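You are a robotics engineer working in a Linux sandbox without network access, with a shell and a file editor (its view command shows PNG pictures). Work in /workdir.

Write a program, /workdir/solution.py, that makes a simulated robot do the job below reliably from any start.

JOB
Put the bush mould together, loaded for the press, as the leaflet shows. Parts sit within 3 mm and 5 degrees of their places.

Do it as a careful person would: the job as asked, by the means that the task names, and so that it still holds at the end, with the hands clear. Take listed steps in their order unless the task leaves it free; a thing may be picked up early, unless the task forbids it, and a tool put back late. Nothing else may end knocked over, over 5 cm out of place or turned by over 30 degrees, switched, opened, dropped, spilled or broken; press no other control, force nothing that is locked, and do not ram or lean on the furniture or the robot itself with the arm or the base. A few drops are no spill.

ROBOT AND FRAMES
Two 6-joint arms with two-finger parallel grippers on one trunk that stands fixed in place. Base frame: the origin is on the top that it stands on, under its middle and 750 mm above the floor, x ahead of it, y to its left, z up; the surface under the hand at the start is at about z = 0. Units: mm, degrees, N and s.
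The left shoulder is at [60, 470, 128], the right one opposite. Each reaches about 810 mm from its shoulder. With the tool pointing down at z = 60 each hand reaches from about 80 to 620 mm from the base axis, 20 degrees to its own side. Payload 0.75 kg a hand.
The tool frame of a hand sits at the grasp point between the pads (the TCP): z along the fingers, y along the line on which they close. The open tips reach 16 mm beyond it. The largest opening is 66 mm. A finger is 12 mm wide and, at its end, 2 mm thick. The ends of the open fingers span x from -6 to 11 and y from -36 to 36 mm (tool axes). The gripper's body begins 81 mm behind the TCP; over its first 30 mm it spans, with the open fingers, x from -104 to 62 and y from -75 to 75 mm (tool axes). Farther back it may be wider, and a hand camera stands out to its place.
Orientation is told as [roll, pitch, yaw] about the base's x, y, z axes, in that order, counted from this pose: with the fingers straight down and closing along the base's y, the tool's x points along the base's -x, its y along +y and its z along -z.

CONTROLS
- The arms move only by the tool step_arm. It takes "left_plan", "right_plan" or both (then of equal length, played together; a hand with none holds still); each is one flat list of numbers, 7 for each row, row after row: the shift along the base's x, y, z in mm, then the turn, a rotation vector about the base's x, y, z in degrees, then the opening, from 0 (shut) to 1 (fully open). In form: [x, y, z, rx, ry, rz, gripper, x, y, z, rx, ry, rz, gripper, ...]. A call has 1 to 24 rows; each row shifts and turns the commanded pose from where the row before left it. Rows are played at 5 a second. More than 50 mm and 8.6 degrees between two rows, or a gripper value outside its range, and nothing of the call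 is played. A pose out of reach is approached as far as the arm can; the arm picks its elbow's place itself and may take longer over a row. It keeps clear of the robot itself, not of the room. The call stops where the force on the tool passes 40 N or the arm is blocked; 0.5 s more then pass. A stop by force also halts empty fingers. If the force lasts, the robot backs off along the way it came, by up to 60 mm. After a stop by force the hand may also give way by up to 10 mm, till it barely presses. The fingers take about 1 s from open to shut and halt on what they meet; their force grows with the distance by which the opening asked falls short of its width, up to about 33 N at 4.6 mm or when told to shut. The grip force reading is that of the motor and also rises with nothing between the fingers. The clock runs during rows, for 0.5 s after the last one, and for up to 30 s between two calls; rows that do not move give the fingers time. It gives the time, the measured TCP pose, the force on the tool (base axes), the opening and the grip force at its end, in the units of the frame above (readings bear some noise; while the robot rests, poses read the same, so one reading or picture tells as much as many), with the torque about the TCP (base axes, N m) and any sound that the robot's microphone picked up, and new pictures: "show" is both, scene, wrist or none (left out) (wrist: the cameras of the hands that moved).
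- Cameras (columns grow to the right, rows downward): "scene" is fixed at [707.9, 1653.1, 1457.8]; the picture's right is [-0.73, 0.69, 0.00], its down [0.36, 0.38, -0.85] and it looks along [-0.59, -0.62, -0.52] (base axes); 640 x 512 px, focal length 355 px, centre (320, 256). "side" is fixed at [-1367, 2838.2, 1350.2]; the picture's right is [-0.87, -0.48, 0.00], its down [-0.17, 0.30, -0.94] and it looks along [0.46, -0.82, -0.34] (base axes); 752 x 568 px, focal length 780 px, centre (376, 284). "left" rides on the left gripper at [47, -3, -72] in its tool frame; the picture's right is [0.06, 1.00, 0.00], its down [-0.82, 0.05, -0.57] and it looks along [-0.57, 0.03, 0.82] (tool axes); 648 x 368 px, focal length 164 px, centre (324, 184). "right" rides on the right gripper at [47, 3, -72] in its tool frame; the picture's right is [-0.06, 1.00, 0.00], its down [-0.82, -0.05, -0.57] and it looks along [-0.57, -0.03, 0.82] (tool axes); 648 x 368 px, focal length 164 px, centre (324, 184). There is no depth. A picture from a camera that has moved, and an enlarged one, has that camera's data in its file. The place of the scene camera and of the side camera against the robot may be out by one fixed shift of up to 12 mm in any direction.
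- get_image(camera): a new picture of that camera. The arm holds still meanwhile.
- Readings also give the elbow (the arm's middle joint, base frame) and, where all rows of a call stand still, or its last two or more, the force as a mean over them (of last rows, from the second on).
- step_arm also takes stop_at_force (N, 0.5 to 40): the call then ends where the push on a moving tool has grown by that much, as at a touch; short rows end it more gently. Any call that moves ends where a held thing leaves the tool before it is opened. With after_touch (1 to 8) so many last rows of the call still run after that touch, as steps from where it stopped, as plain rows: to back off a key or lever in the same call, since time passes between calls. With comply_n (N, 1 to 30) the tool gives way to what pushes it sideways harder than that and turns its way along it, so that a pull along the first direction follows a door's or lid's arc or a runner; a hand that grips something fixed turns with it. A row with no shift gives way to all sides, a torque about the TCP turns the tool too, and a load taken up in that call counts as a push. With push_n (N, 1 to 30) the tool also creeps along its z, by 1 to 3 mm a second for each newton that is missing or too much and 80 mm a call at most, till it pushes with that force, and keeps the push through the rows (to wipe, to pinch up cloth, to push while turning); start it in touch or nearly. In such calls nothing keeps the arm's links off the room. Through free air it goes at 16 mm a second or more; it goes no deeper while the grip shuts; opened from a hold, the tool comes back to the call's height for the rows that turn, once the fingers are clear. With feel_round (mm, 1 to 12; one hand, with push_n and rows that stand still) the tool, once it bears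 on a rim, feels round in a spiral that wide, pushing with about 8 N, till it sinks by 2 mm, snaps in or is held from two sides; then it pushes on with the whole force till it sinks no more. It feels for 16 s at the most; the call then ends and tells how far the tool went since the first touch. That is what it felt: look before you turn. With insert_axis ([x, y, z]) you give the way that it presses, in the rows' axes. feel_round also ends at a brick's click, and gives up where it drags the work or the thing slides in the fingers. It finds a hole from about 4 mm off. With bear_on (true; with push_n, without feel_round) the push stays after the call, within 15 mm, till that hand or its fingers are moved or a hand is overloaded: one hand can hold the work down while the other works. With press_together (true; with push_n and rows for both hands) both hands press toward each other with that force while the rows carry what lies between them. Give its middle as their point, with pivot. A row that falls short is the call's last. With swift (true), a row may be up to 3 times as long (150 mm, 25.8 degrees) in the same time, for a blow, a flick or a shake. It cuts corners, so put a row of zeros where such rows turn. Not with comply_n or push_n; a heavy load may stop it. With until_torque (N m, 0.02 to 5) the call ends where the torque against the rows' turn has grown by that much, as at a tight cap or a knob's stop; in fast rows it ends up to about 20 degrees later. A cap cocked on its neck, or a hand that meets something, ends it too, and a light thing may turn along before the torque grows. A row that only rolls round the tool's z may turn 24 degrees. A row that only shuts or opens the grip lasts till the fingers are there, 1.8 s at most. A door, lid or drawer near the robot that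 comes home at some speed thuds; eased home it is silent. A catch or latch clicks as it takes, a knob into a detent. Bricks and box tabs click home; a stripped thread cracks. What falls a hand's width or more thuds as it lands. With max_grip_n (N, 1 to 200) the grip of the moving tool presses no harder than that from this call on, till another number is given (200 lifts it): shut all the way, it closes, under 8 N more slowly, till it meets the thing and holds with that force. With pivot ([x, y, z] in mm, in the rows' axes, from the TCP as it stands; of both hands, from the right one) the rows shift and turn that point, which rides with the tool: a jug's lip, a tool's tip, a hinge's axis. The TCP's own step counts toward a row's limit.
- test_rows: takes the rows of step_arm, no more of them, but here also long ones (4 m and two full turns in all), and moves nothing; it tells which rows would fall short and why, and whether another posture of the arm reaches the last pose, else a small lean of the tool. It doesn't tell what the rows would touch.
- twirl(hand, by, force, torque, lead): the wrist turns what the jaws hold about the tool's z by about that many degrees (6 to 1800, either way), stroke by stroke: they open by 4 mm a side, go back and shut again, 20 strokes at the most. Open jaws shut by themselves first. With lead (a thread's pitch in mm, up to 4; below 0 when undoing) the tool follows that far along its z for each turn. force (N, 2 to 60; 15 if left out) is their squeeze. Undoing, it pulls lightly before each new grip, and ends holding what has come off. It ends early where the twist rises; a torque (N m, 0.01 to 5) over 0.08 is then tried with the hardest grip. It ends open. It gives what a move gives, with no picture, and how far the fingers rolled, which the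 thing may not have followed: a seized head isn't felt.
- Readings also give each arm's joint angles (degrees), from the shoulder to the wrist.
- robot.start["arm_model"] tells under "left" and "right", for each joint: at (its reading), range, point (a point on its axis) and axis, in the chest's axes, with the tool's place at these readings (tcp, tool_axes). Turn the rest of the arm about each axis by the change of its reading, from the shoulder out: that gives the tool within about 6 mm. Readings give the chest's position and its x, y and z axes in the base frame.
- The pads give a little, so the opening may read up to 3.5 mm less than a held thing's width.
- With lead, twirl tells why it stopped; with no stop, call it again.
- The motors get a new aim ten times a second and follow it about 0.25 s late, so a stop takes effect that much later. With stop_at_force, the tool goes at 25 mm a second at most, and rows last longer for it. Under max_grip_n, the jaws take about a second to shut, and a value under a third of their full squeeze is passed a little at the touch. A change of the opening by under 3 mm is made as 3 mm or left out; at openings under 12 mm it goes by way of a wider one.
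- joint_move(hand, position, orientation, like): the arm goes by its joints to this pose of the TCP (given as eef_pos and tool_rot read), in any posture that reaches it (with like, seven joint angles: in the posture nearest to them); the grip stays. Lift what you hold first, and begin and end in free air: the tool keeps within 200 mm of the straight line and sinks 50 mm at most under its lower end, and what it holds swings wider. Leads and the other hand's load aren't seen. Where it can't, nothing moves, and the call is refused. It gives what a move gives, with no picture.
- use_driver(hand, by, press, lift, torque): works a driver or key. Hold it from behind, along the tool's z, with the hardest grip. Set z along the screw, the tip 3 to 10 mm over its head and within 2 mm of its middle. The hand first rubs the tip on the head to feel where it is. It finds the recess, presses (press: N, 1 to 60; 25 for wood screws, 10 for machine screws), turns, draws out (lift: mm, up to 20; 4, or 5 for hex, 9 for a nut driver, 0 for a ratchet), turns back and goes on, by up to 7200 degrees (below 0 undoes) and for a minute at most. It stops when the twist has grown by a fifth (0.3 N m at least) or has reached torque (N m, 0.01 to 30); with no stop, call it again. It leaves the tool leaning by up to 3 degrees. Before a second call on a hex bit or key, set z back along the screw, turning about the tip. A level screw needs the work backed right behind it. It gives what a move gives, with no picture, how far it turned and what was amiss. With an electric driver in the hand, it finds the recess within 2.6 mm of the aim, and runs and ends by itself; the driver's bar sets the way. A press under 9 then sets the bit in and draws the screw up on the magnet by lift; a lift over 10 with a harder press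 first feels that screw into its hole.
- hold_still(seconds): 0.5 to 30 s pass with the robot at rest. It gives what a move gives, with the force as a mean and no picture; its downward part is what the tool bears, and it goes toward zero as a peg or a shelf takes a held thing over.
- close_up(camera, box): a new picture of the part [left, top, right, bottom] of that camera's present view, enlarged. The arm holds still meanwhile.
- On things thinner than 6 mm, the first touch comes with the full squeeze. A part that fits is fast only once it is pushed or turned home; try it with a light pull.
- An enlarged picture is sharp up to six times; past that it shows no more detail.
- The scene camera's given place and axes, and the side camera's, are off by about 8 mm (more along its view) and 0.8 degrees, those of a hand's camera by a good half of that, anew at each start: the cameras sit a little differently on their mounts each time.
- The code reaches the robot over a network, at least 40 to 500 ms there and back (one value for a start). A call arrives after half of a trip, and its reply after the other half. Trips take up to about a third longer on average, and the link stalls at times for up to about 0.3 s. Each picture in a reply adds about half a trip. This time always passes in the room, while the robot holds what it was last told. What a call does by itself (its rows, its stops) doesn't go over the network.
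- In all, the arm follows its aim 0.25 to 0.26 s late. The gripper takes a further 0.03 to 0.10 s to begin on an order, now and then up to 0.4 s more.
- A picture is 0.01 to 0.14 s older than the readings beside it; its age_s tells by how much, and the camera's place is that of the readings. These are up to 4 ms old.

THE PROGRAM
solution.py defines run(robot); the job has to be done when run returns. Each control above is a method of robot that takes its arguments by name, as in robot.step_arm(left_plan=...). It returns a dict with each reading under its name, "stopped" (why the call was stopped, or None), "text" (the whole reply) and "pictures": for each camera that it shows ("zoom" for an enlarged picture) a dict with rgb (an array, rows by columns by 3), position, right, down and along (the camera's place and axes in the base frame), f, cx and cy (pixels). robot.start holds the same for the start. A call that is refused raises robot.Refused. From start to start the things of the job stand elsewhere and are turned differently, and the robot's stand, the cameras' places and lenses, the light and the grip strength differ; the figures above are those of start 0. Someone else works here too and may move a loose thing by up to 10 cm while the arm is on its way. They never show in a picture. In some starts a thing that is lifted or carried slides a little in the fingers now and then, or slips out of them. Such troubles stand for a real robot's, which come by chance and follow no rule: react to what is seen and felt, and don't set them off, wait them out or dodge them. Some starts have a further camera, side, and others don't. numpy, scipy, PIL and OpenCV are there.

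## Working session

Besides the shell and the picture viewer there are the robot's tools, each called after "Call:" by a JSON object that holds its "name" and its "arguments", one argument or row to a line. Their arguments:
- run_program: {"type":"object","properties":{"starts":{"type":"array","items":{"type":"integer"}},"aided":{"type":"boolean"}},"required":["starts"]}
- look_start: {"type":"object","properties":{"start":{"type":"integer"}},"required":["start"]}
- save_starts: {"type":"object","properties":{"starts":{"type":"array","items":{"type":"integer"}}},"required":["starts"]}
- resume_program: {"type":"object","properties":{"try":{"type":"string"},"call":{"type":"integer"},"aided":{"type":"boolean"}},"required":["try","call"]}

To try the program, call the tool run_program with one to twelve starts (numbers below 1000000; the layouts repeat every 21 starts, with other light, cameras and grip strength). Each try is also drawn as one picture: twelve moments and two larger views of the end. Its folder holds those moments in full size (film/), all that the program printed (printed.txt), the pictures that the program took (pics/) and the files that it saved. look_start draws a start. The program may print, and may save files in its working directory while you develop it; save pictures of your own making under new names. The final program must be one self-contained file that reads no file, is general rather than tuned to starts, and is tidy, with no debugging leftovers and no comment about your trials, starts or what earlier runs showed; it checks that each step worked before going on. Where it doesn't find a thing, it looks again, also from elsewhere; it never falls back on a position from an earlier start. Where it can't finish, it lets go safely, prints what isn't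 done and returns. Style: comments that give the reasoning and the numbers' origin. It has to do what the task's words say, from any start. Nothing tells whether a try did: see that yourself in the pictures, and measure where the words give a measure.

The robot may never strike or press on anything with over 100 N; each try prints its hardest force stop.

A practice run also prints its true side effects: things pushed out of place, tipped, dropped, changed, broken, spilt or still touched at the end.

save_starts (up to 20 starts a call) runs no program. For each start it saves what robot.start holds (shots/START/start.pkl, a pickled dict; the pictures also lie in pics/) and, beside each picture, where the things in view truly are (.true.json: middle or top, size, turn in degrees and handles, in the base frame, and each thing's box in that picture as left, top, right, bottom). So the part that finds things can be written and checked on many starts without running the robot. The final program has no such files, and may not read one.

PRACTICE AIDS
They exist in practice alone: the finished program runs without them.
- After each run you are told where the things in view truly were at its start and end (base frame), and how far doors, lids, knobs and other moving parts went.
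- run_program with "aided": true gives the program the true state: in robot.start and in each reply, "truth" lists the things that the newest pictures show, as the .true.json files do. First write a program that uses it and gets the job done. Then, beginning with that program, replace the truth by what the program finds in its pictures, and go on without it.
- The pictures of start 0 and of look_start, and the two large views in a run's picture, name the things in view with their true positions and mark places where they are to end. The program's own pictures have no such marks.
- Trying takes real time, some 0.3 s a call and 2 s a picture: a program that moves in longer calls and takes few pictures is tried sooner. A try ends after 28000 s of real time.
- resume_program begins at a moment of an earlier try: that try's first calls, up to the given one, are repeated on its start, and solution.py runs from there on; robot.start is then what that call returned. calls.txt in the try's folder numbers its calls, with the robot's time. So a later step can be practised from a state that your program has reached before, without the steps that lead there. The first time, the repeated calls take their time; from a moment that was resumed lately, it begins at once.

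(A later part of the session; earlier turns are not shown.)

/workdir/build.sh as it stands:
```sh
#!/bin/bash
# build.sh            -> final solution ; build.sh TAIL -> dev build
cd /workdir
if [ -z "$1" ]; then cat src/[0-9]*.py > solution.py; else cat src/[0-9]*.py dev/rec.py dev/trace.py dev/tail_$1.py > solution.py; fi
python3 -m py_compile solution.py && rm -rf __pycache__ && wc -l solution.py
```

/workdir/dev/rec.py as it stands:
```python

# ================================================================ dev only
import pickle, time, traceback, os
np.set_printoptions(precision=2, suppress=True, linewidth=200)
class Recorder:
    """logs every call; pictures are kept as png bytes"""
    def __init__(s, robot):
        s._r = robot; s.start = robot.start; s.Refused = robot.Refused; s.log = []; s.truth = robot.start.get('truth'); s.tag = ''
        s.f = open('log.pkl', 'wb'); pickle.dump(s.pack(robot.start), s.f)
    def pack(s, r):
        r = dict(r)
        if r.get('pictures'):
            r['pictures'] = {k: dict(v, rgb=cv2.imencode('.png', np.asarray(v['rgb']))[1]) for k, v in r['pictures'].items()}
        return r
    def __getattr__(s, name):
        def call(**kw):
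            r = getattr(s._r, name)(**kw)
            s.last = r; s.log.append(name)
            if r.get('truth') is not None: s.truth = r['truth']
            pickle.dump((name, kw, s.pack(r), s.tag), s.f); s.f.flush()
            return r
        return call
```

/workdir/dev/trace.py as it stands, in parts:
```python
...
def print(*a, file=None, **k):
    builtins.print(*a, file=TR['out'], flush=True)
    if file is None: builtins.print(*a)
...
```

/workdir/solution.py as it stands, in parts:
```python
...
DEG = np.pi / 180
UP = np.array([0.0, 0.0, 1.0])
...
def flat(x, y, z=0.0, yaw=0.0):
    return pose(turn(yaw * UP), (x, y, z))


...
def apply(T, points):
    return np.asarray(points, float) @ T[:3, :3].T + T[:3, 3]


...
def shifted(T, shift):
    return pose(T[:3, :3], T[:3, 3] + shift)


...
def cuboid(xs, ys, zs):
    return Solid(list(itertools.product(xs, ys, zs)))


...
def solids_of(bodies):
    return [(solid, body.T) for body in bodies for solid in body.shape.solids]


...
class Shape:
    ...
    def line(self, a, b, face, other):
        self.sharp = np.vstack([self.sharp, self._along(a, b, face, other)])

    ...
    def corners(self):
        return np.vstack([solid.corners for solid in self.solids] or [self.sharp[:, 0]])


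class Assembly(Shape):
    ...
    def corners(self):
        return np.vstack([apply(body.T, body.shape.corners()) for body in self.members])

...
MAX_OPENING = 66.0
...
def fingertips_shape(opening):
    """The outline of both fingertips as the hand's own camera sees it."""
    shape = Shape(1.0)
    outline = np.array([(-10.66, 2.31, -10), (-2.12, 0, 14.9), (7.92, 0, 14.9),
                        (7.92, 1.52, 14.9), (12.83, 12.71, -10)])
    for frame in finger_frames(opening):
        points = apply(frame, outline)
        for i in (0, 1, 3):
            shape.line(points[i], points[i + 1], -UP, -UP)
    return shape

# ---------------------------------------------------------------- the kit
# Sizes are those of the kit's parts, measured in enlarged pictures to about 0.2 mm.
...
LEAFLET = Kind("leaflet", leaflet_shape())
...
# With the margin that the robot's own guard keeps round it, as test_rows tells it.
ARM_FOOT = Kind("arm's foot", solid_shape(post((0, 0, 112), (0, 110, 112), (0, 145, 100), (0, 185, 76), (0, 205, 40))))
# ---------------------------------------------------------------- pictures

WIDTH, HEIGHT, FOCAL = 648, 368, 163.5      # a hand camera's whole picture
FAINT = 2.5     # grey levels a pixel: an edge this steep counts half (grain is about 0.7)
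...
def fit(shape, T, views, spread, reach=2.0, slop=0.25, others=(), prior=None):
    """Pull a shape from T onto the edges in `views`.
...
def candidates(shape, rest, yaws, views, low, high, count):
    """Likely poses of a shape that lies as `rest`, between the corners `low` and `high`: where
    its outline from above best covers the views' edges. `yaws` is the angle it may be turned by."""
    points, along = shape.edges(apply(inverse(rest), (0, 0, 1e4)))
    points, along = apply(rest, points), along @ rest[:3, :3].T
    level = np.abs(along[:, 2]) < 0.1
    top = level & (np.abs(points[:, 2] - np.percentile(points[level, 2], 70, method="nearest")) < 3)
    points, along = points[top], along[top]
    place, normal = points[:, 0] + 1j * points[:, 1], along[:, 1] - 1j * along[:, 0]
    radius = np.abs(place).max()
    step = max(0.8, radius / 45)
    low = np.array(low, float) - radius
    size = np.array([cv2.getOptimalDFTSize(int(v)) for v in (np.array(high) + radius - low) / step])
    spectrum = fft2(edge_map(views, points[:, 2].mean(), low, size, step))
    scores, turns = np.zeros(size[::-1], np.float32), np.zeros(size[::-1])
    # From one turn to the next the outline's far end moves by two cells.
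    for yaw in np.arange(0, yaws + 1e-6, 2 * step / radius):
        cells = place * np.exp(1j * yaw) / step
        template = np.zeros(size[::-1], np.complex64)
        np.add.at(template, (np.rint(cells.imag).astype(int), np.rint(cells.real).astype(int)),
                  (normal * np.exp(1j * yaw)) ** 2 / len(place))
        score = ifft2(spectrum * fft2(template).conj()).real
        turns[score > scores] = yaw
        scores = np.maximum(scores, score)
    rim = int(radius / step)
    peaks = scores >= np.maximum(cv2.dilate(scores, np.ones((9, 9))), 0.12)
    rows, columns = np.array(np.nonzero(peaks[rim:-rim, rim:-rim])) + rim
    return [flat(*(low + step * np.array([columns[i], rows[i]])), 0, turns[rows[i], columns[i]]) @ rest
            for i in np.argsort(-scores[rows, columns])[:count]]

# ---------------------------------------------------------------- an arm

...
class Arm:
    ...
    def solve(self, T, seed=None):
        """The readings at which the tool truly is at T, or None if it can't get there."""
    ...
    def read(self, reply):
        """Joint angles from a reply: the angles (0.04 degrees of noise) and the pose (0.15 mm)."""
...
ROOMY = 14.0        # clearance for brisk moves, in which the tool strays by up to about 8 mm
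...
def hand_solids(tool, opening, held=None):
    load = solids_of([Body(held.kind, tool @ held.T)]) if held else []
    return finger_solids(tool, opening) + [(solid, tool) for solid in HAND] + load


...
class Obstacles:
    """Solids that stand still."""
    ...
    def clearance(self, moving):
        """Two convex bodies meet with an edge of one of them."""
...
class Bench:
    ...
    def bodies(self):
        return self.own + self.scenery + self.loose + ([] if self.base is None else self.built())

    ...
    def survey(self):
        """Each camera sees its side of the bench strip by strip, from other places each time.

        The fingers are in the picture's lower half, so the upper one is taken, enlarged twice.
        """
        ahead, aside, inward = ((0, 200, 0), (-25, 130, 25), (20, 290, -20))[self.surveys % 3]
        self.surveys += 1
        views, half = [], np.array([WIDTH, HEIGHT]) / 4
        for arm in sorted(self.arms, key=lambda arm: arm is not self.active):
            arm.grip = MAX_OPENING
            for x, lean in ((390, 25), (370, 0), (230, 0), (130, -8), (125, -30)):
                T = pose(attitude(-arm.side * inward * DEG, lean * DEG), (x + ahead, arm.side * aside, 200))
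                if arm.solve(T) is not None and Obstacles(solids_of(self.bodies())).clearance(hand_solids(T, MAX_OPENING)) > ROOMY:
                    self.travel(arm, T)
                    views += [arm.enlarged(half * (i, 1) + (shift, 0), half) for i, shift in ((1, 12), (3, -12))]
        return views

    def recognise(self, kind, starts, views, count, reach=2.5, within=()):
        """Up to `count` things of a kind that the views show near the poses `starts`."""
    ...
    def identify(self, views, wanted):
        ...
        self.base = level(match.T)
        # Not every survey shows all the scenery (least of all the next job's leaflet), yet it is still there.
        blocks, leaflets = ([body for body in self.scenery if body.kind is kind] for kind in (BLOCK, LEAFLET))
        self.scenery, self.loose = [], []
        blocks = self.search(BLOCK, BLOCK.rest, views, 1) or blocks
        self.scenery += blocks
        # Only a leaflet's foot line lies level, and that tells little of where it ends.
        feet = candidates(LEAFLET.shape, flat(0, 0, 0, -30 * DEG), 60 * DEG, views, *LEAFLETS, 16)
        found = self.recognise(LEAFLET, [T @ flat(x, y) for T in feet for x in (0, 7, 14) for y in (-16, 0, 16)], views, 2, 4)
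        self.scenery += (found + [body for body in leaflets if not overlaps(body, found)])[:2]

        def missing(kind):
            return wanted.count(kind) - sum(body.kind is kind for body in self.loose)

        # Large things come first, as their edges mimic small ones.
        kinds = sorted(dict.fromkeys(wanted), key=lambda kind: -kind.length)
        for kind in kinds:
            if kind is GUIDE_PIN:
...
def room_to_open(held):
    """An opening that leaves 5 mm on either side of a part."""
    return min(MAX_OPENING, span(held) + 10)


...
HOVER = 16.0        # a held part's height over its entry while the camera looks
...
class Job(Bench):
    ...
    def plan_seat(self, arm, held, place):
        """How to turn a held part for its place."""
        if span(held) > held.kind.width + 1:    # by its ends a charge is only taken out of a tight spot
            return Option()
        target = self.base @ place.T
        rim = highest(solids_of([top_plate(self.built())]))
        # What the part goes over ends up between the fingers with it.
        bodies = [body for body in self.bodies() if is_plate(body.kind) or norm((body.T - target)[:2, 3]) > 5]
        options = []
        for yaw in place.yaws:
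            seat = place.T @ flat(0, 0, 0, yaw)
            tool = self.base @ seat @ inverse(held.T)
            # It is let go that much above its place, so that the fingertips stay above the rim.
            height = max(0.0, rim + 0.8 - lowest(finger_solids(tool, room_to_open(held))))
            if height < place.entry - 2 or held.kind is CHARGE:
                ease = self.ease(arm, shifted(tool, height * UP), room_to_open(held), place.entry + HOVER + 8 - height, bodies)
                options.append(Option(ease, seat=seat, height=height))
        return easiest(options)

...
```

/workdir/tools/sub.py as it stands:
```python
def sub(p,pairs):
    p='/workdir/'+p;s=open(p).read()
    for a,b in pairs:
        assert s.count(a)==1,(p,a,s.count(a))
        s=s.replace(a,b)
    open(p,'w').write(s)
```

```bash
cd /workdir; sed -n 1400,1848p solution.py
```

```text
    def free_spots(self, kind):
        """Places with room round them, those first that are within easy reach of both arms."""
        obstacles = Obstacles(solids_of(self.bodies()))
        disc = post((0, 1, kind.width / 2 + 10), (0, 60, kind.width / 2 + 25))
        spots = [(x, y) for x in range(130, 440, 25) for y in range(-400, 301, 25)
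                 if obstacles.clearance([(disc, flat(x, y))]) > 15]
        return sorted(spots, key=lambda spot: abs(spot[1]) + 0.5 * abs(spot[0] - 170))

    def plan_pick(self, body, onward):
        """The arm and grasp for a body; `onward(arm, held)` plans what follows with it."""
        kind, options = body.kind, []
        others = [other for other in self.bodies() if other is not body]
        upright = tilt_of(body.T) < 45 * DEG
        yaws = np.arange(0, 360, 15 if upright and kind.is_round else 90 if kind is CHARGE else 180) * DEG
        # A lying part has to turn by a right angle: half of it before the grasp, half after.
        for lean in (0, 10, 20, -12, 30, -24, -34, 40, -44, 50) if upright else (45, -45, 40, -40, 50, 25, -25, 0):
            for arm in self.arms:
                picks = []
                for yaw in yaws:
                    tool, held = grasp(body, yaw, lean * DEG)
                    ease = self.ease(arm, tool, room_to_open(held), kind.bite + 45, others)
                    ease -= 5 * sum(norm(gap(tool, T) / np.r_[[25 * DEG] * 3, 10, 10, 10]) < 1 for T in self.tried)
                    picks.append(Option(ease, arm=arm, body=body, yaw=yaw, lean=lean * DEG, held=held))
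                for pick in [easiest(picks)] if upright and kind.is_round else picks:
                    if pick:
                        pick.then = onward(arm, pick.held)
                        pick.ease = (pick.ease + pick.then.ease - 0.1 * abs(lean)) / 2
                        options.append(pick)
            if easiest(options).ease > EASY_ENOUGH - 0.1 * abs(lean) - 1:
                break
        return easiest(options)

    def plan(self, place):
        """The part to fetch for a place: straight there, or else by way of a free spot."""
        def seat(arm, held):
            return self.plan_seat(arm, held, place)

        parts = [body for body in self.loose if body.kind is place.kind]
        if not parts:
            raise Surprise("no %s is in sight" % place.kind.name)
        # One that has missed its place would be in the way of the next.
        parts = [body for body in parts if (np.abs(apply(inverse(self.base), body.T[:3, 3])[:2])
                                            < (BASE.length / 2, BASE.width / 2)).all()] or parts
        direct = easiest(self.plan_pick(body, seat) for body in parts)
        if direct.ease > 12:
            return direct
        for spot in self.free_spots(place.kind)[:12:2]:
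            relay = easiest(self.plan_pick(body, lambda arm, held: self.plan_spot(arm, held, spot)) for body in parts)
            if relay.ease > direct.ease and self.plan_pick(Body(place.kind, relay.then.T), seat).ease > max(direct.ease, 12):
                return relay
        if not direct:
            raise Surprise("neither arm can bring the %s to its place" % place.kind.name)
        return direct

    # -- picking

    def look_at(self, arm, body):
        """Measure a loose part from close by. It may have been moved since the survey."""
        kind, others = body.kind, [other for other in self.bodies() if other is not body]
        view = arm.picture(apply(body.T, body.shape.corners()), 18)
        spread = np.r_[0.7 * DEG, 0.7 * DEG, 10 * DEG, 10, 10, 2.5]
        starts = [shifted(body.T, (x, y, 0)) for x, y in ((0, 0), (4, 0), (-4, 0), (0, 4), (0, -4))]
        match = best(fit(body.shape, T, [view], spread, 2.5, 0.3, others, body.T) for T in starts)
        # From straight above a part may glare white; then only a very good fit counts.
        if match.merit() < (FOUND if has_colour(kind, match.T, [view], others) else 0.68):
            self.misses.append(body)
            raise Surprise("the %s isn't where it was" % kind.name)
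        body.T = match.T

    def pick(self, plan):
        arm, body, kind = plan.arm, plan.body, plan.body.kind
        self.tried.append(grasp(body, plan.yaw, plan.lean)[0])
        arm.grip = room_to_open(plan.held)
        self.travel(arm, shifted(self.tried[-1], (kind.bite + 25) * UP))
        self.look_at(arm, body)
        tool = grasp(body, plan.yaw, plan.lean)[0]
        over = highest(solids_of([body])) + 3 - lowest(finger_solids(tool, 0))
        arm.approach(shifted(tool, over * UP), [TIP], 1.5)
        arm.slide(shifted(tool, 2.5 * UP), free=False)
        for limit in (14, 9, 8, 8):     # the joints' friction alone may leave the first move 10 mm short
            miss = apply(arm.tool(), TIP) - apply(tool, TIP)
            if norm(miss) > limit:
                raise Surprise("the fingers met something on their way down to the %s" % kind.name)
            if abs(miss @ tool[:3, 1]) < 0.8 and norm(miss[:2]) < 1.5 and miss[2] < 1.2:
                break
            arm.step(tool, [TIP])
        arm.set_grip(0, rest=2, max_grip_n=15 if kind is CHARGE else 200)
        self.loose.remove(body)
        # The pads centre the part between them.
        T = inverse(arm.tool()) @ (upended(body.T, -tool[:3, 2]) if kind.is_round else body.T)
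        arm.held = Body(kind, shifted(T, -apply(T, (kind.height - kind.bite) / 2 * UP) * (0, 1, 0)))
        self.check_hold(arm)

    def check_hold(self, arm):
        """The opening reads up to 3.5 mm less than a held thing's width."""
        held = arm.held
        if not -5.5 < arm.opening - span(held) < 2:
            arm.held, arm.grip = None, min(MAX_OPENING, max(arm.opening + 6, room_to_open(held)))
            raise Surprise("the fingers stand %.1f mm apart, so they don't hold the %s" % (arm.opening, held.kind.name))

    def look_in_hand(self, arm, view):
        """Measure how the held part sits. The pads leave it free to slide and turn along them.

        Unless it has slipped, it is within a degree and a millimetre of where it was taken. Steel
        over steel shows faintly, so a pose far from there has to fit clearly better.
        """
        held, axes = arm.held, np.kron(np.eye(2), view.tool[:3, :3])
        T = view.tool @ held.T
        firm, loose = (axes @ np.diag(np.r_[np.array(turns) * DEG, shifts] ** 2) @ axes.T for turns, shifts in
                       (((0.7, 0.7, 0.7), (1, 0.5, 1.5)), ((1.5, 8, 1.5), (5, 0.8, 5))))
        match = fit(held.kind.gripped, T, [view], firm, 1, 0.2)
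        starts = [T] if match.merit() > 0.68 else [
            nudge(T, np.r_[angle * DEG * view.tool[:3, 1], 0, 0, -drop])
            for drop in (0, 3, 6, 9, 13) for angle in (0, 7, -7, 15, -15)]
        slipped = best(fit(held.kind.gripped, start, [view], loose, 2.5, 0.2) for start in starts)
        if slipped.merit() > match.merit() + 0.05:
            match = slipped
        if match.merit() < 0.35:
            raise Trouble("the %s doesn't show between the fingers as it should" % held.kind.name)
        held.T = inverse(view.tool) @ match.T

    # -- placing

    def look_at_mould(self, view, members, part):
        """The base's pose as a picture of the mould's `members` has it; `part` goes on them."""
        mould, spread = Assembly(members), np.r_[0.3 * DEG, 0.3 * DEG, 2 * DEG, 5, 5, 1.5]
        match = best(fit(mould, self.base, [view], spread, reach, 0.4, [part]) for reach in (1.5, 4))
        if match.merit() < 0.45:
            raise Surprise("the mould isn't where it was")
        base = match.T
        if norm((base - self.base)[:2, 3]) > 4:
            self.base = level(base)
        if is_plate(part.kind):
            return base
        # The plate that takes a small part has a play of its own on the guide pins.
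        plate = top_plate(members)
        others = [part] + [Body(body.kind, base @ body.T) for body in members if body is not plate]
        spread = np.r_[[0.3 * DEG] * 3, 0.8, 0.8, 0.5]
        base = fit(plate.shape, base @ plate.T, [view], spread, 1.2, 0.2, others).T @ inverse(plate.T)
        if part.kind is CHARGE:
            # For the pot plate that is up to 2 mm lengthwise; a charge has room to make up half of it.
            along = base[:3, 0]
            return shifted(base, np.clip((self.base - base)[:3, 3] @ along / 2, -1.2, 1.2) * along)
        return base

    def hover(self, arm, place, plan):
        """A pose near a place from which the camera sees both the held part and the mould."""
        kind, (along, across) = place.kind, self.base[:3, :2].T
        tool = shifted(self.base @ plan.seat @ inverse(arm.held.T), (place.entry + HOVER) * UP)
        if kind is CHARGE:
            # Only an end of the pot tells where it lies lengthwise: the one on the camera's side.
            return shifted(tool, (22 * np.sign(tool[:3, 0] @ along) - place.T[0, 3]) * along)
        if is_plate(kind):
            # A plate would hide the mould, so it hovers beside it, rather far than near.
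            sides = [(abs(side), shifted(tool, side * across + 0.3 * abs(side) * UP)) for side in (130, -130, 95, -95)]
            return max(sides, key=lambda side: side[0] / 7 + self.ease(arm, side[1], arm.opening, 10, self.bodies(), arm.held))[1]
        return tool

    def aim(self, arm, place):
        """Hover over a place and see the held part and the mould in one picture, so that what
        the arm is off by drops out. Returns the plan and the base's pose as seen."""
        kind = place.kind
        for _ in range(3):
            plan = self.plan_seat(arm, arm.held, place)
            if not plan:
                raise Trouble("the %s can't reach its place as it sits in the hand" % kind.name)
            self.travel(arm, self.hover(arm, place, plan))
            self.check_hold(arm)
            before, part = arm.held.T, arm.tool() @ arm.held.T
            below = pose(self.base[:3, :3], part[:3, 3] - (place.entry + HOVER) * UP)
            points = np.vstack([apply(below, cuboid((-45, 45), (-30, 30), (0, 12)).corners), apply(part, kind.shape.corners())])
            view = arm.picture(None if is_plate(kind) else points, 4)
            self.look_in_hand(arm, view)
            base = self.look_at_mould(view, self.mould, Body(kind, view.tool @ arm.held.T))
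            if norm(gap(arm.held.T, before)[:3]) < 6 * DEG:
                return plan, base
        raise Trouble("the %s keeps turning in the fingers" % kind.name)

    def enter(self, arm, mouth, leading, within):
        """Start the held part into its place; tells whether it went in.

        With the tool at `mouth`, the part's `leading` points are level with what guides it. Each
        step strays by about 0.6 mm, so the part is only pushed while it is `within` so many mm of
        its line, and else moved across. A chamfer may need 10 N to draw it in.
        """
        arm.approach(shifted(mouth, 2.5 * UP), leading, within)
        self.check_hold(arm)
        push = 0
        for _ in range(14):
            height = arm.tool()[2, 3] - mouth[2, 3]
            if height < -3.5 or push > 12:
                break
            if height > -1.5 and arm.off_line(mouth, leading) > within + 0.3:
                arm.step(shifted(mouth, min(height + 0.3, 2) * UP), leading, free=False)
            else:
                arm.step(shifted(mouth, (min(height, 0) - 2.5) * UP), leading, False, push)
                push += 4 * (arm.tool()[2, 3] - mouth[2, 3] > min(height, 0) - 1)
        return height < -3.5

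    def lower(self, arm, goal):
        """Straight down to `goal`; tells whether the tool got there, give or take 3 mm.

        The line lies halfway between where the part was seen to go and where it has been led.
        The soft joints push with about 1.5 N for each mm that the command lies beyond what the
        part meets, so 10 mm at a time stays gentle.
        """
        goal, push = shifted(goal, (arm.tool() - goal)[:3, 3] * (0.5, 0.5, 0)), 0
        height = arm.tool()[2, 3] - goal[2, 3]
        while push <= 8 and height > 1.5:
            arm.slide(shifted(goal, max(0, height - 10) * UP), 11, False, push)
            before, height = height, arm.tool()[2, 3] - goal[2, 3]
            push = 0 if height < before - 1.5 else push + 4
        return height < 3

    def let_go(self, arm, in_pot=False):
        """A charge hangs free over the pot, whose walls leave the fingers 1 mm a side to open."""
        held, arm.held = arm.held, None
        if not in_pot:
            arm.relax()
        arm.set_grip(span(held) + 2.2 if in_pot else room_to_open(held), rest=2)
        arm.slide(shifted(arm.tool(), (held.kind.bite + 14) * UP), free=False)

    def insert(self, arm, place):
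        """Put the held part in its place."""
        kind = place.kind
        for _ in range(5):
            plan, base = self.aim(arm, place)
            seated = base @ plan.seat @ inverse(arm.held.T)
            mouth, release = (shifted(seated, height * UP) for height in (place.entry, plan.height))
            if is_plate(kind):
                arm.slide(shifted(mouth, (HOVER + 6) * UP), 16)
            ends = GUIDE_X if is_plate(kind) else (0,) if kind.is_round else (15, -15)
            leading = apply(arm.held.T, [(x, 0, -kind.height / 2) for x in ends])
            if kind is CHARGE:
                # The pot leaves it 4 mm of play and the fingers no room: it falls the last 11 mm.
                arm.approach(shifted(release, 2.5 * UP), leading, 0.95)
                is_in = -2 < (arm.tool() - release)[2, 3] < 4.5 and arm.off_line(release, leading) < 1.3
            else:
                is_in = self.enter(arm, mouth, leading, 0.9 if is_plate(kind) else 0.6) and self.lower(arm, release)
            self.check_hold(arm)
            if is_in:
                place.body = Body(kind, plan.seat)
                self.mould.append(place.body)
                return self.let_go(arm, kind is CHARGE)
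            print("The %s came to rest %.0f mm above its place; aiming again." % (kind.name, (arm.tool() - seated)[2, 3]))
            arm.relax()
            arm.slide(shifted(arm.tool(), ((mouth - arm.tool())[2, 3] + HOVER + 6) * UP), 6, False)
        raise Trouble("the %s doesn't go in" % kind.name)

    def viewpoints(self, point, slant):
        """Poses from which a hand's camera looks down on a point, `slant` off the vertical and
        from 200 mm; the easiest first, and the arm that is there."""
        # Only so far ahead of the tool's axis is there neither the picture's rim nor a finger.
        options, ahead = [], np.clip(slant, 8 * DEG, 20 * DEG)
        for arm, yaw in itertools.product(self.arms, yaw_of(self.base) + np.array([90, -90, 55, -55, 125, -125]) * DEG):
            R = attitude(yaw, slant - ahead)
            tool = pose(R, point - R @ (arm.mount[:3, 3] + 200 * np.array([-np.sin(ahead), 0, np.cos(ahead)])))
            ease = self.ease(arm, tool, MAX_OPENING, 30, self.bodies()) + 10 * (arm is self.active)
            options.append(Option(ease, arm=arm, tool=tool))
        if not any(options):
            raise Surprise("neither camera gets a view of the mould")
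        return sorted(filter(None, options), key=lambda option: -option.ease)

    def measure(self, arm, place):
        """How the part that was put in last sits, in the base's frame.

        The edges of a part that is home lie close to those of its seat and can draw a fit away,
        so a raised pose has to fit clearly better: all the more in the pot, whose walls are dark.
        """
        kind, seat, members = place.kind, place.body.T, self.mould[:-1]
        half = np.array([max(50, kind.length / 2), 35, kind.height / 2])
        view = arm.picture(apply(self.base @ place.T, cuboid(*zip(-half, half)).corners), 6)
        base = self.look_at_mould(view, members, Body(kind, self.base @ seat))
        others, play = self.built(base)[:-1], 2.5 if kind is CHARGE else 0.6
        home = fit(kind.shape, base @ seat, [view], np.r_[0.4 * DEG, 0.4 * DEG, play * DEG, play, play, 0.5], 1.5, 0.25, others)
        spread = np.r_[4 * DEG, 4 * DEG, 2 * play * DEG, 2 * play, 2 * play, 8]
        raised = best(fit(kind.shape, shifted(base @ seat, height * UP), [view], spread, 2.0, 0.25, others)
                      for height in np.arange(2, place.entry + 3, 4.0))
        match = raised if raised.merit() > home.merit() + (0.17 if kind is CHARGE else 0.05) else home
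        match.T = inverse(base) @ match.T
        return match

    def measure_charges(self):
        """Where each charge in the pot lies, and the shift that would take it to its place.

        From one side the pot's dark walls can pass for a charge's edge, so it is seen from two.
        """
        members = [body for body in self.mould if body.kind is not CHARGE]
        base, views = self.base, []
        seats = [base @ body.T for body in self.mould if body.kind is CHARGE]
        pot = apply(base @ top_plate(members).T, cuboid((-65, 65), (-28, 28), (0, 10)).corners)
        for slant in (8, -8):
            option = self.viewpoints(pot.mean(0), slant * DEG)[0]
            self.travel(option.arm, option.tool)
            views.append(option.arm.picture(pot, 6))
            views[-1].align(self.look_at_mould(views[-1], members, Body(CHARGE, seats[-1])), base)
        others = [Body(body.kind, base @ body.T) for body in members]
        spread = np.r_[0.4 * DEG, 0.4 * DEG, 4 * DEG, 2.5, 2.5, 0.5]
        # The pot leaves a charge 5 mm of play lengthwise and 4 mm across.
        starts = [flat(x, y) for x in (-5, -2.5, 0, 2.5, 5) for y in (-3, 0, 3)]
        found = [best(fit(CHARGE.shape, seat @ start, views, spread, 1.5, 0.25, others) for start in starts).T
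                 for seat in seats]
        if any(abs(wrap(yaw_of(T) - yaw_of(seat))) > 5 * DEG for T, seat in zip(found, seats)):
            print("A rubber charge lies more than 5 degrees askew in the pot.")
        return [(T, (seat - T)[:3, 3] * (1, 1, 0)) for T, seat in zip(found, seats)]

    def drag(self, T, shift):
        """Shift a charge that lies at T in the pot, with the shut fingertips pressed on its top."""
        top, options = apply(T, CHARGE.height / 2 * UP), []
        for arm, yaw in itertools.product(self.arms, yaw_of(T) + np.arange(4) * 90 * DEG):
            tool = pose(attitude(yaw, 0), top - attitude(yaw, 0) @ TIP)
            options.append(Option(self.ease(arm, shifted(tool, 2 * UP), 0, 50, self.bodies()), arm=arm, tool=tool))
        if not any(options):
            return
        arm, tool = easiest(options).arm, easiest(options).tool
        arm.grip = 0
        self.travel(arm, shifted(tool, 30 * UP))
        arm.approach(shifted(tool, 4 * UP), [TIP], 1.5)
        arm.step(shifted(tool, -2 * UP), [TIP], False, 2)
        # The soft joints pull with about 1 N for each mm of lead, so it is built up by a mm at a time.
        goal, lead = shifted(arm.tool(), shift), np.zeros(3)
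        for _ in range(10):
            arm.step(shifted(goal, lead), [TIP], False, 2.5)
            miss = (apply(goal, TIP) - apply(arm.tool(), TIP)) * (1, 1, 0)
            if norm(miss) < 0.7:
                break
            lead += miss / max(1.0, norm(miss))
        arm.relax()
        arm.slide(shifted(arm.tool(), 25 * UP), free=False)

    def centre_charges(self):
        """Letting go of one charge can shift the other, so each time all are measured. They are
        brought to within 2 of the 3 mm allowed, since the plunger plate may still shift the pot."""
        for drags_left in reversed(range(12)):
            T, shift = max(self.measure_charges(), key=lambda found: norm(found[1]))
            if norm(shift) < 2:
                return
            if drags_left:
                self.drag(T, shift)
        print("A rubber charge still lies %.1f mm off its place." % norm(shift))

    def verify(self, place):
        """A part has to sit within 3 mm and 5 degrees; else, seen so thrice, it counts as loose again."""
        kind = place.kind
        # At 45 degrees heights show as well as shifts; but then the pot's walls mirror a charge.
        for option in self.viewpoints((self.base @ place.T)[:3, 3], (8 if kind is CHARGE else 45) * DEG)[:3]:
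            self.travel(option.arm, option.tool)
            match = self.measure(option.arm, place)
            off = gap(match.T, place.body.T)
            if match.merit() < 0.35:
                continue
            if kind is CHARGE and abs(off[5]) < 2:      # on the pot's floor no fingers get round it again
                return self.centre_charges()
            if norm(off[3:]) < 2.5 and norm(off[:2] if kind.is_round else off[:3]) < 4 * DEG:
                return
        self.mould.remove(place.body)
        place.body = None
        if match.merit() < 0.35:
            raise Surprise("the %s doesn't show in its place" % kind.name)
        self.loose.append(Body(kind, self.base @ match.T))
        raise Trouble("the %s sits %.1f mm and %.1f degrees off its place" % (kind.name, norm(off[3:]), norm(off[:3]) / DEG))

    def stand(self, arm, plan):
        """Stand the held part on the top, as `plan_spot` planned it."""
        kind = arm.held.kind
        self.travel(arm, shifted(plan.T @ inverse(arm.held.T), 30 * UP))
        self.check_hold(arm)
        self.look_in_hand(arm, arm.picture(apply(arm.tool() @ arm.held.T, kind.shape.corners()), 15))
        tool = plan.T @ inverse(arm.held.T)
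        arm.approach(shifted(tool, 3 * UP), [TIP], 3)
        arm.step(shifted(tool, -1.5 * UP), [TIP], free=False)
        self.loose.append(Body(kind, shifted(plan.T, (arm.tool() - tool)[:3, 3] * (1, 1, 0))))
        self.let_go(arm)

    def empty_hand(self, arm):
        """Stand what a hand holds on a free spot, or else lay it down there as it hangs."""
        self.check_hold(arm)
        spots = sorted(self.free_spots(arm.held.kind), key=lambda spot: norm(spot - arm.tool()[:2, 3]))
        for spot in spots[:30:3]:
            plan = self.plan_spot(arm, arm.held, spot)
            if plan.ease > 12:
                return self.stand(arm, plan)
        for spot in spots:
            tool = pose(arm.tool()[:3, :3], (*spot, 0))
            tool = shifted(tool, -lowest(hand_solids(tool, arm.opening, arm.held)) * UP)
            if self.ease(arm, tool, room_to_open(arm.held), 50, self.bodies()) > 0:
                self.travel(arm, shifted(tool, 30 * UP))
                self.lower(arm, tool)
                self.forget()
                return self.let_go(arm)
        raise Trouble("there is no spot to put down the %s" % arm.held.kind.name)

    # -- the whole

    def bring(self, place):
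        for _ in range(3):
            plan = self.plan(place)
            self.pick(plan)
            if hasattr(plan.then, "seat"):
                return self.insert(plan.arm, place)
            self.stand(plan.arm, plan.then)
        raise Trouble("the %s doesn't get any nearer to its place" % place.kind.name)

    def fill(self, place):
        """One try at a place, from wherever the last one ended."""
        for arm in self.arms:
            if arm.held:
                self.empty_hand(arm)
        if not (self.stock_known and (place.body or any(body.kind is place.kind for body in self.loose))):
            self.take_stock([later.kind for later in self.to_do if not later.body])
        if not place.body:
            self.bring(place)
        self.verify(place)

    def assemble(self):
        self.calibrate()
        while self.to_do:
            self.persist(self.fill, 14, self.to_do[0])
            self.to_do, self.tried = self.to_do[1:], []

    def persist(self, action, tries, *arguments):
        for left in reversed(range(tries)):
            try:
                return action(*arguments)
            except (Trouble, self.robot.Refused) as trouble:
                if not left:
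                    raise Trouble(trouble)
                print("Trying again: %s." % trouble)
                if isinstance(trouble, Surprise):
                    self.forget()

    def withdraw(self, arm):
        if arm.held:
            self.empty_hand(arm)
        self.park(arm)


def run(robot):
    job = Job(robot)
    try:
        job.assemble()
        print("The mould is together and loaded.")
    except Trouble as trouble:
        print("Stopping, as %s. Not in the mould: %s." % (trouble, ", ".join(place.kind.name for place in job.to_do)))
    for arm in job.arms:
        try:
            job.persist(job.withdraw, 3, arm)
        except Trouble as trouble:
            print("The %s hand isn't clear: %s." % (arm.name, trouble))
```

```bash
cd /workdir; ls src; cp solution.py /tmp/before.py; cd tools; python3 - <<'E'
from sub import sub
import glob
def s(old,new):
    for f in sorted(glob.glob('../src/[0-9]*.py')):
        t=open(f).read()
        if old in t:
            assert t.count(old)==1
            open(f,'w').write(t.replace(old,new)); print('ok',f); return
    raise SystemExit('missing '+old)
s('''        views, half = [], np.array([WIDTH, HEIGHT]) / 4
''','''        views, half = [], np.array([WIDTH, HEIGHT]) / 4
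        obstacles = Obstacles(solids_of(self.bodies()))
''')
s('''if arm.solve(T) is not None and Obstacles(solids_of(self.bodies())).clearance(hand_solids(T, MAX_OPENING)) > ROOMY:''',
  '''if arm.solve(T) is not None and obstacles.clearance(hand_solids(T, MAX_OPENING)) > ROOMY:''')
s('''        found = self.recognise(LEAFLET, [T @ flat(x, y) for T in feet for x in (0, 7, 14) for y in (-16, 0, 16)], views, 2, 4)
''','''        starts = [T @ flat(x, y) for T in feet for x in (0, 7, 14) for y in (-16, 0, 16)]
        found = self.recognise(LEAFLET, starts, views, 2, 4)
''')
s('''                ease = self.ease(arm, shifted(tool, height * UP), room_to_open(held), place.entry + HOVER + 8 - height, bodies)
''','''                rise = place.entry + HOVER + 8 - height
                ease = self.ease(arm, shifted(tool, height * UP), room_to_open(held), rise, bodies)
''')
s('''            sides = [(abs(side), shifted(tool, side * across + 0.3 * abs(side) * UP)) for side in (130, -130, 95, -95)]
            return max(sides, key=lambda side: side[0] / 7 + self.ease(arm, side[1], arm.opening, 10, self.bodies(), arm.held))[1]
''','''            bodies = self.bodies()
            sides = [(abs(side), shifted(tool, side * across + 0.3 * abs(side) * UP)) for side in (130, -130, 95, -95)]
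            return max(sides, key=lambda side: side[0] / 7 + self.ease(arm, side[1], arm.opening, 10, bodies, arm.held))[1]
''')
s('''            points = np.vstack([apply(below, cuboid((-45, 45), (-30, 30), (0, 12)).corners), apply(part, kind.shape.corners())])
''','''            points = np.vstack([apply(below, cuboid((-45, 45), (-30, 30), (0, 12)).corners),
                                apply(part, kind.shape.corners())])
''')
s('''        home = fit(kind.shape, base @ seat, [view], np.r_[0.4 * DEG, 0.4 * DEG, play * DEG, play, play, 0.5], 1.5, 0.25, others)
''','''        spread = np.r_[0.4 * DEG, 0.4 * DEG, play * DEG, play, play, 0.5]
        home = fit(kind.shape, base @ seat, [view], spread, 1.5, 0.25, others)
''')
s('''            self.line(points[i], points[i + 1], -UP, -UP)''' if False else '''            shape.line(points[i], points[i + 1], -UP, -UP)
    return shape
''','''            shape.line(points[i], points[i + 1], -UP, -UP)
    return shape

''')
s('''(0, 205, 40))))
''','''(0, 205, 40))))


''')
s('''            for i in np.argsort(-scores[rows, columns])[:count]]
''','''            for i in np.argsort(-scores[rows, columns])[:count]]

''')
E
cd ..; ./build.sh; diff /tmp/before.py solution.py; python3 -m pyflakes solution.py 2>&1 | head; awk 'length>125{print FNR": "length}' solution.py; grep -n -B3 -A1 '^# ------' solution.py | cut -c1-90
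```

```text
00_head.py
10_geom.py
15_parts.py
20_vision.py
30_arm.py
35_room.py
40_bench.py
50_job.py
90_run.py
ok ../src/40_bench.py
ok ../src/40_bench.py
ok ../src/40_bench.py
ok ../src/50_job.py
ok ../src/50_job.py
ok ../src/50_job.py
ok ../src/50_job.py
ok ../src/10_geom.py
ok ../src/15_parts.py
ok ../src/20_vision.py
1858 solution.py
323a324
> 
405a407,408
> 
> 
613a617
> 
1166a1171
>         obstacles = Obstacles(solids_of(self.bodies()))
1171c1176
<                 if arm.solve(T) is not None and Obstacles(solids_of(self.bodies())).clearance(hand_solids(T, MAX_OPENING)) > ROOMY:
---
>                 if arm.solve(T) is not None and obstacles.clearance(hand_solids(T, MAX_OPENING)) > ROOMY:
1220c1225,1226
<         found = self.recognise(LEAFLET, [T @ flat(x, y) for T in feet for x in (0, 7, 14) for y in (-16, 0, 16)], views, 2, 4)
---
>         starts = [T @ flat(x, y) for T in feet for x in (0, 7, 14) for y in (-16, 0, 16)]
>         found = self.recognise(LEAFLET, starts, views, 2, 4)
1382c1388,1389
<                 ease = self.ease(arm, shifted(tool, height * UP), room_to_open(held), place.entry + HOVER + 8 - height, bodies)
---
>                 rise = place.entry + HOVER + 8 - height
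>                 ease = self.ease(arm, shifted(tool, height * UP), room_to_open(held), rise, bodies)
1553a1561
>             bodies = self.bodies()
1555c1563
<             return max(sides, key=lambda side: side[0] / 7 + self.ease(arm, side[1], arm.opening, 10, self.bodies(), arm.held))[1]
---
>             return max(sides, key=lambda side: side[0] / 7 + self.ease(arm, side[1], arm.opening, 10, bodies, arm.held))[1]
1570c1578,1579
<             points = np.vstack([apply(below, cuboid((-45, 45), (-30, 30), (0, 12)).corners), apply(part, kind.shape.corners())])
---
>             points = np.vstack([apply(below, cuboid((-45, 45), (-30, 30), (0, 12)).corners),
>                                 apply(part, kind.shape.corners())])
1674c1683,1684
<         home = fit(kind.shape, base @ seat, [view], np.r_[0.4 * DEG, 0.4 * DEG, play * DEG, play, play, 0.5], 1.5, 0.25, others)
---
>         spread = np.r_[0.4 * DEG, 0.4 * DEG, play * DEG, play, play, 0.5]
>         home = fit(kind.shape, base @ seat, [view], spread, 1.5, 0.25, others)
python3.13: No module named pyflakes
14-from scipy.spatial import ConvexHull
15-from scipy.spatial.transform import Rotation
16-
17:# ---------------------------------------------------------------- poses (4 x 4, mm, ra
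18-
--
97-    return turn(yaw * UP) @ turn([0, -lean, 0]) @ FINGERS_DOWN
98-
99-
100:# ---------------------------------------------------------------- shapes
101-
--
290-    return shape
291-
292-
293:# ---------------------------------------------------------------- the gripper, in the
294-
--
322-    return shape
323-
324-
325:# ---------------------------------------------------------------- the kit
326-# Sizes are those of the kit's parts, measured in enlarged pictures to about 0.2 mm.
--
406-ARM_FOOT = Kind("arm's foot", solid_shape(post((0, 0, 112), (0, 110, 112), (0, 145, 10
407-
408-
409:# ---------------------------------------------------------------- pictures
410-
--
615-            for i in np.argsort(-scores[rows, columns])[:count]]
616-
617-
618:# ---------------------------------------------------------------- an arm
619-
--
935-    return view, inverse(view.camera) @ match.T, root
936-
937-
938:# ---------------------------------------------------------------- clearances and ways
939-
--
1019-    return corners
1020-
1021-
1022:# ---------------------------------------------------------------- the bench
1023-
--
1262-        self.floor, self.stock_known = 32.0, True
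1263-
1264-
1265:# ---------------------------------------------------------------- the job
1266-
```

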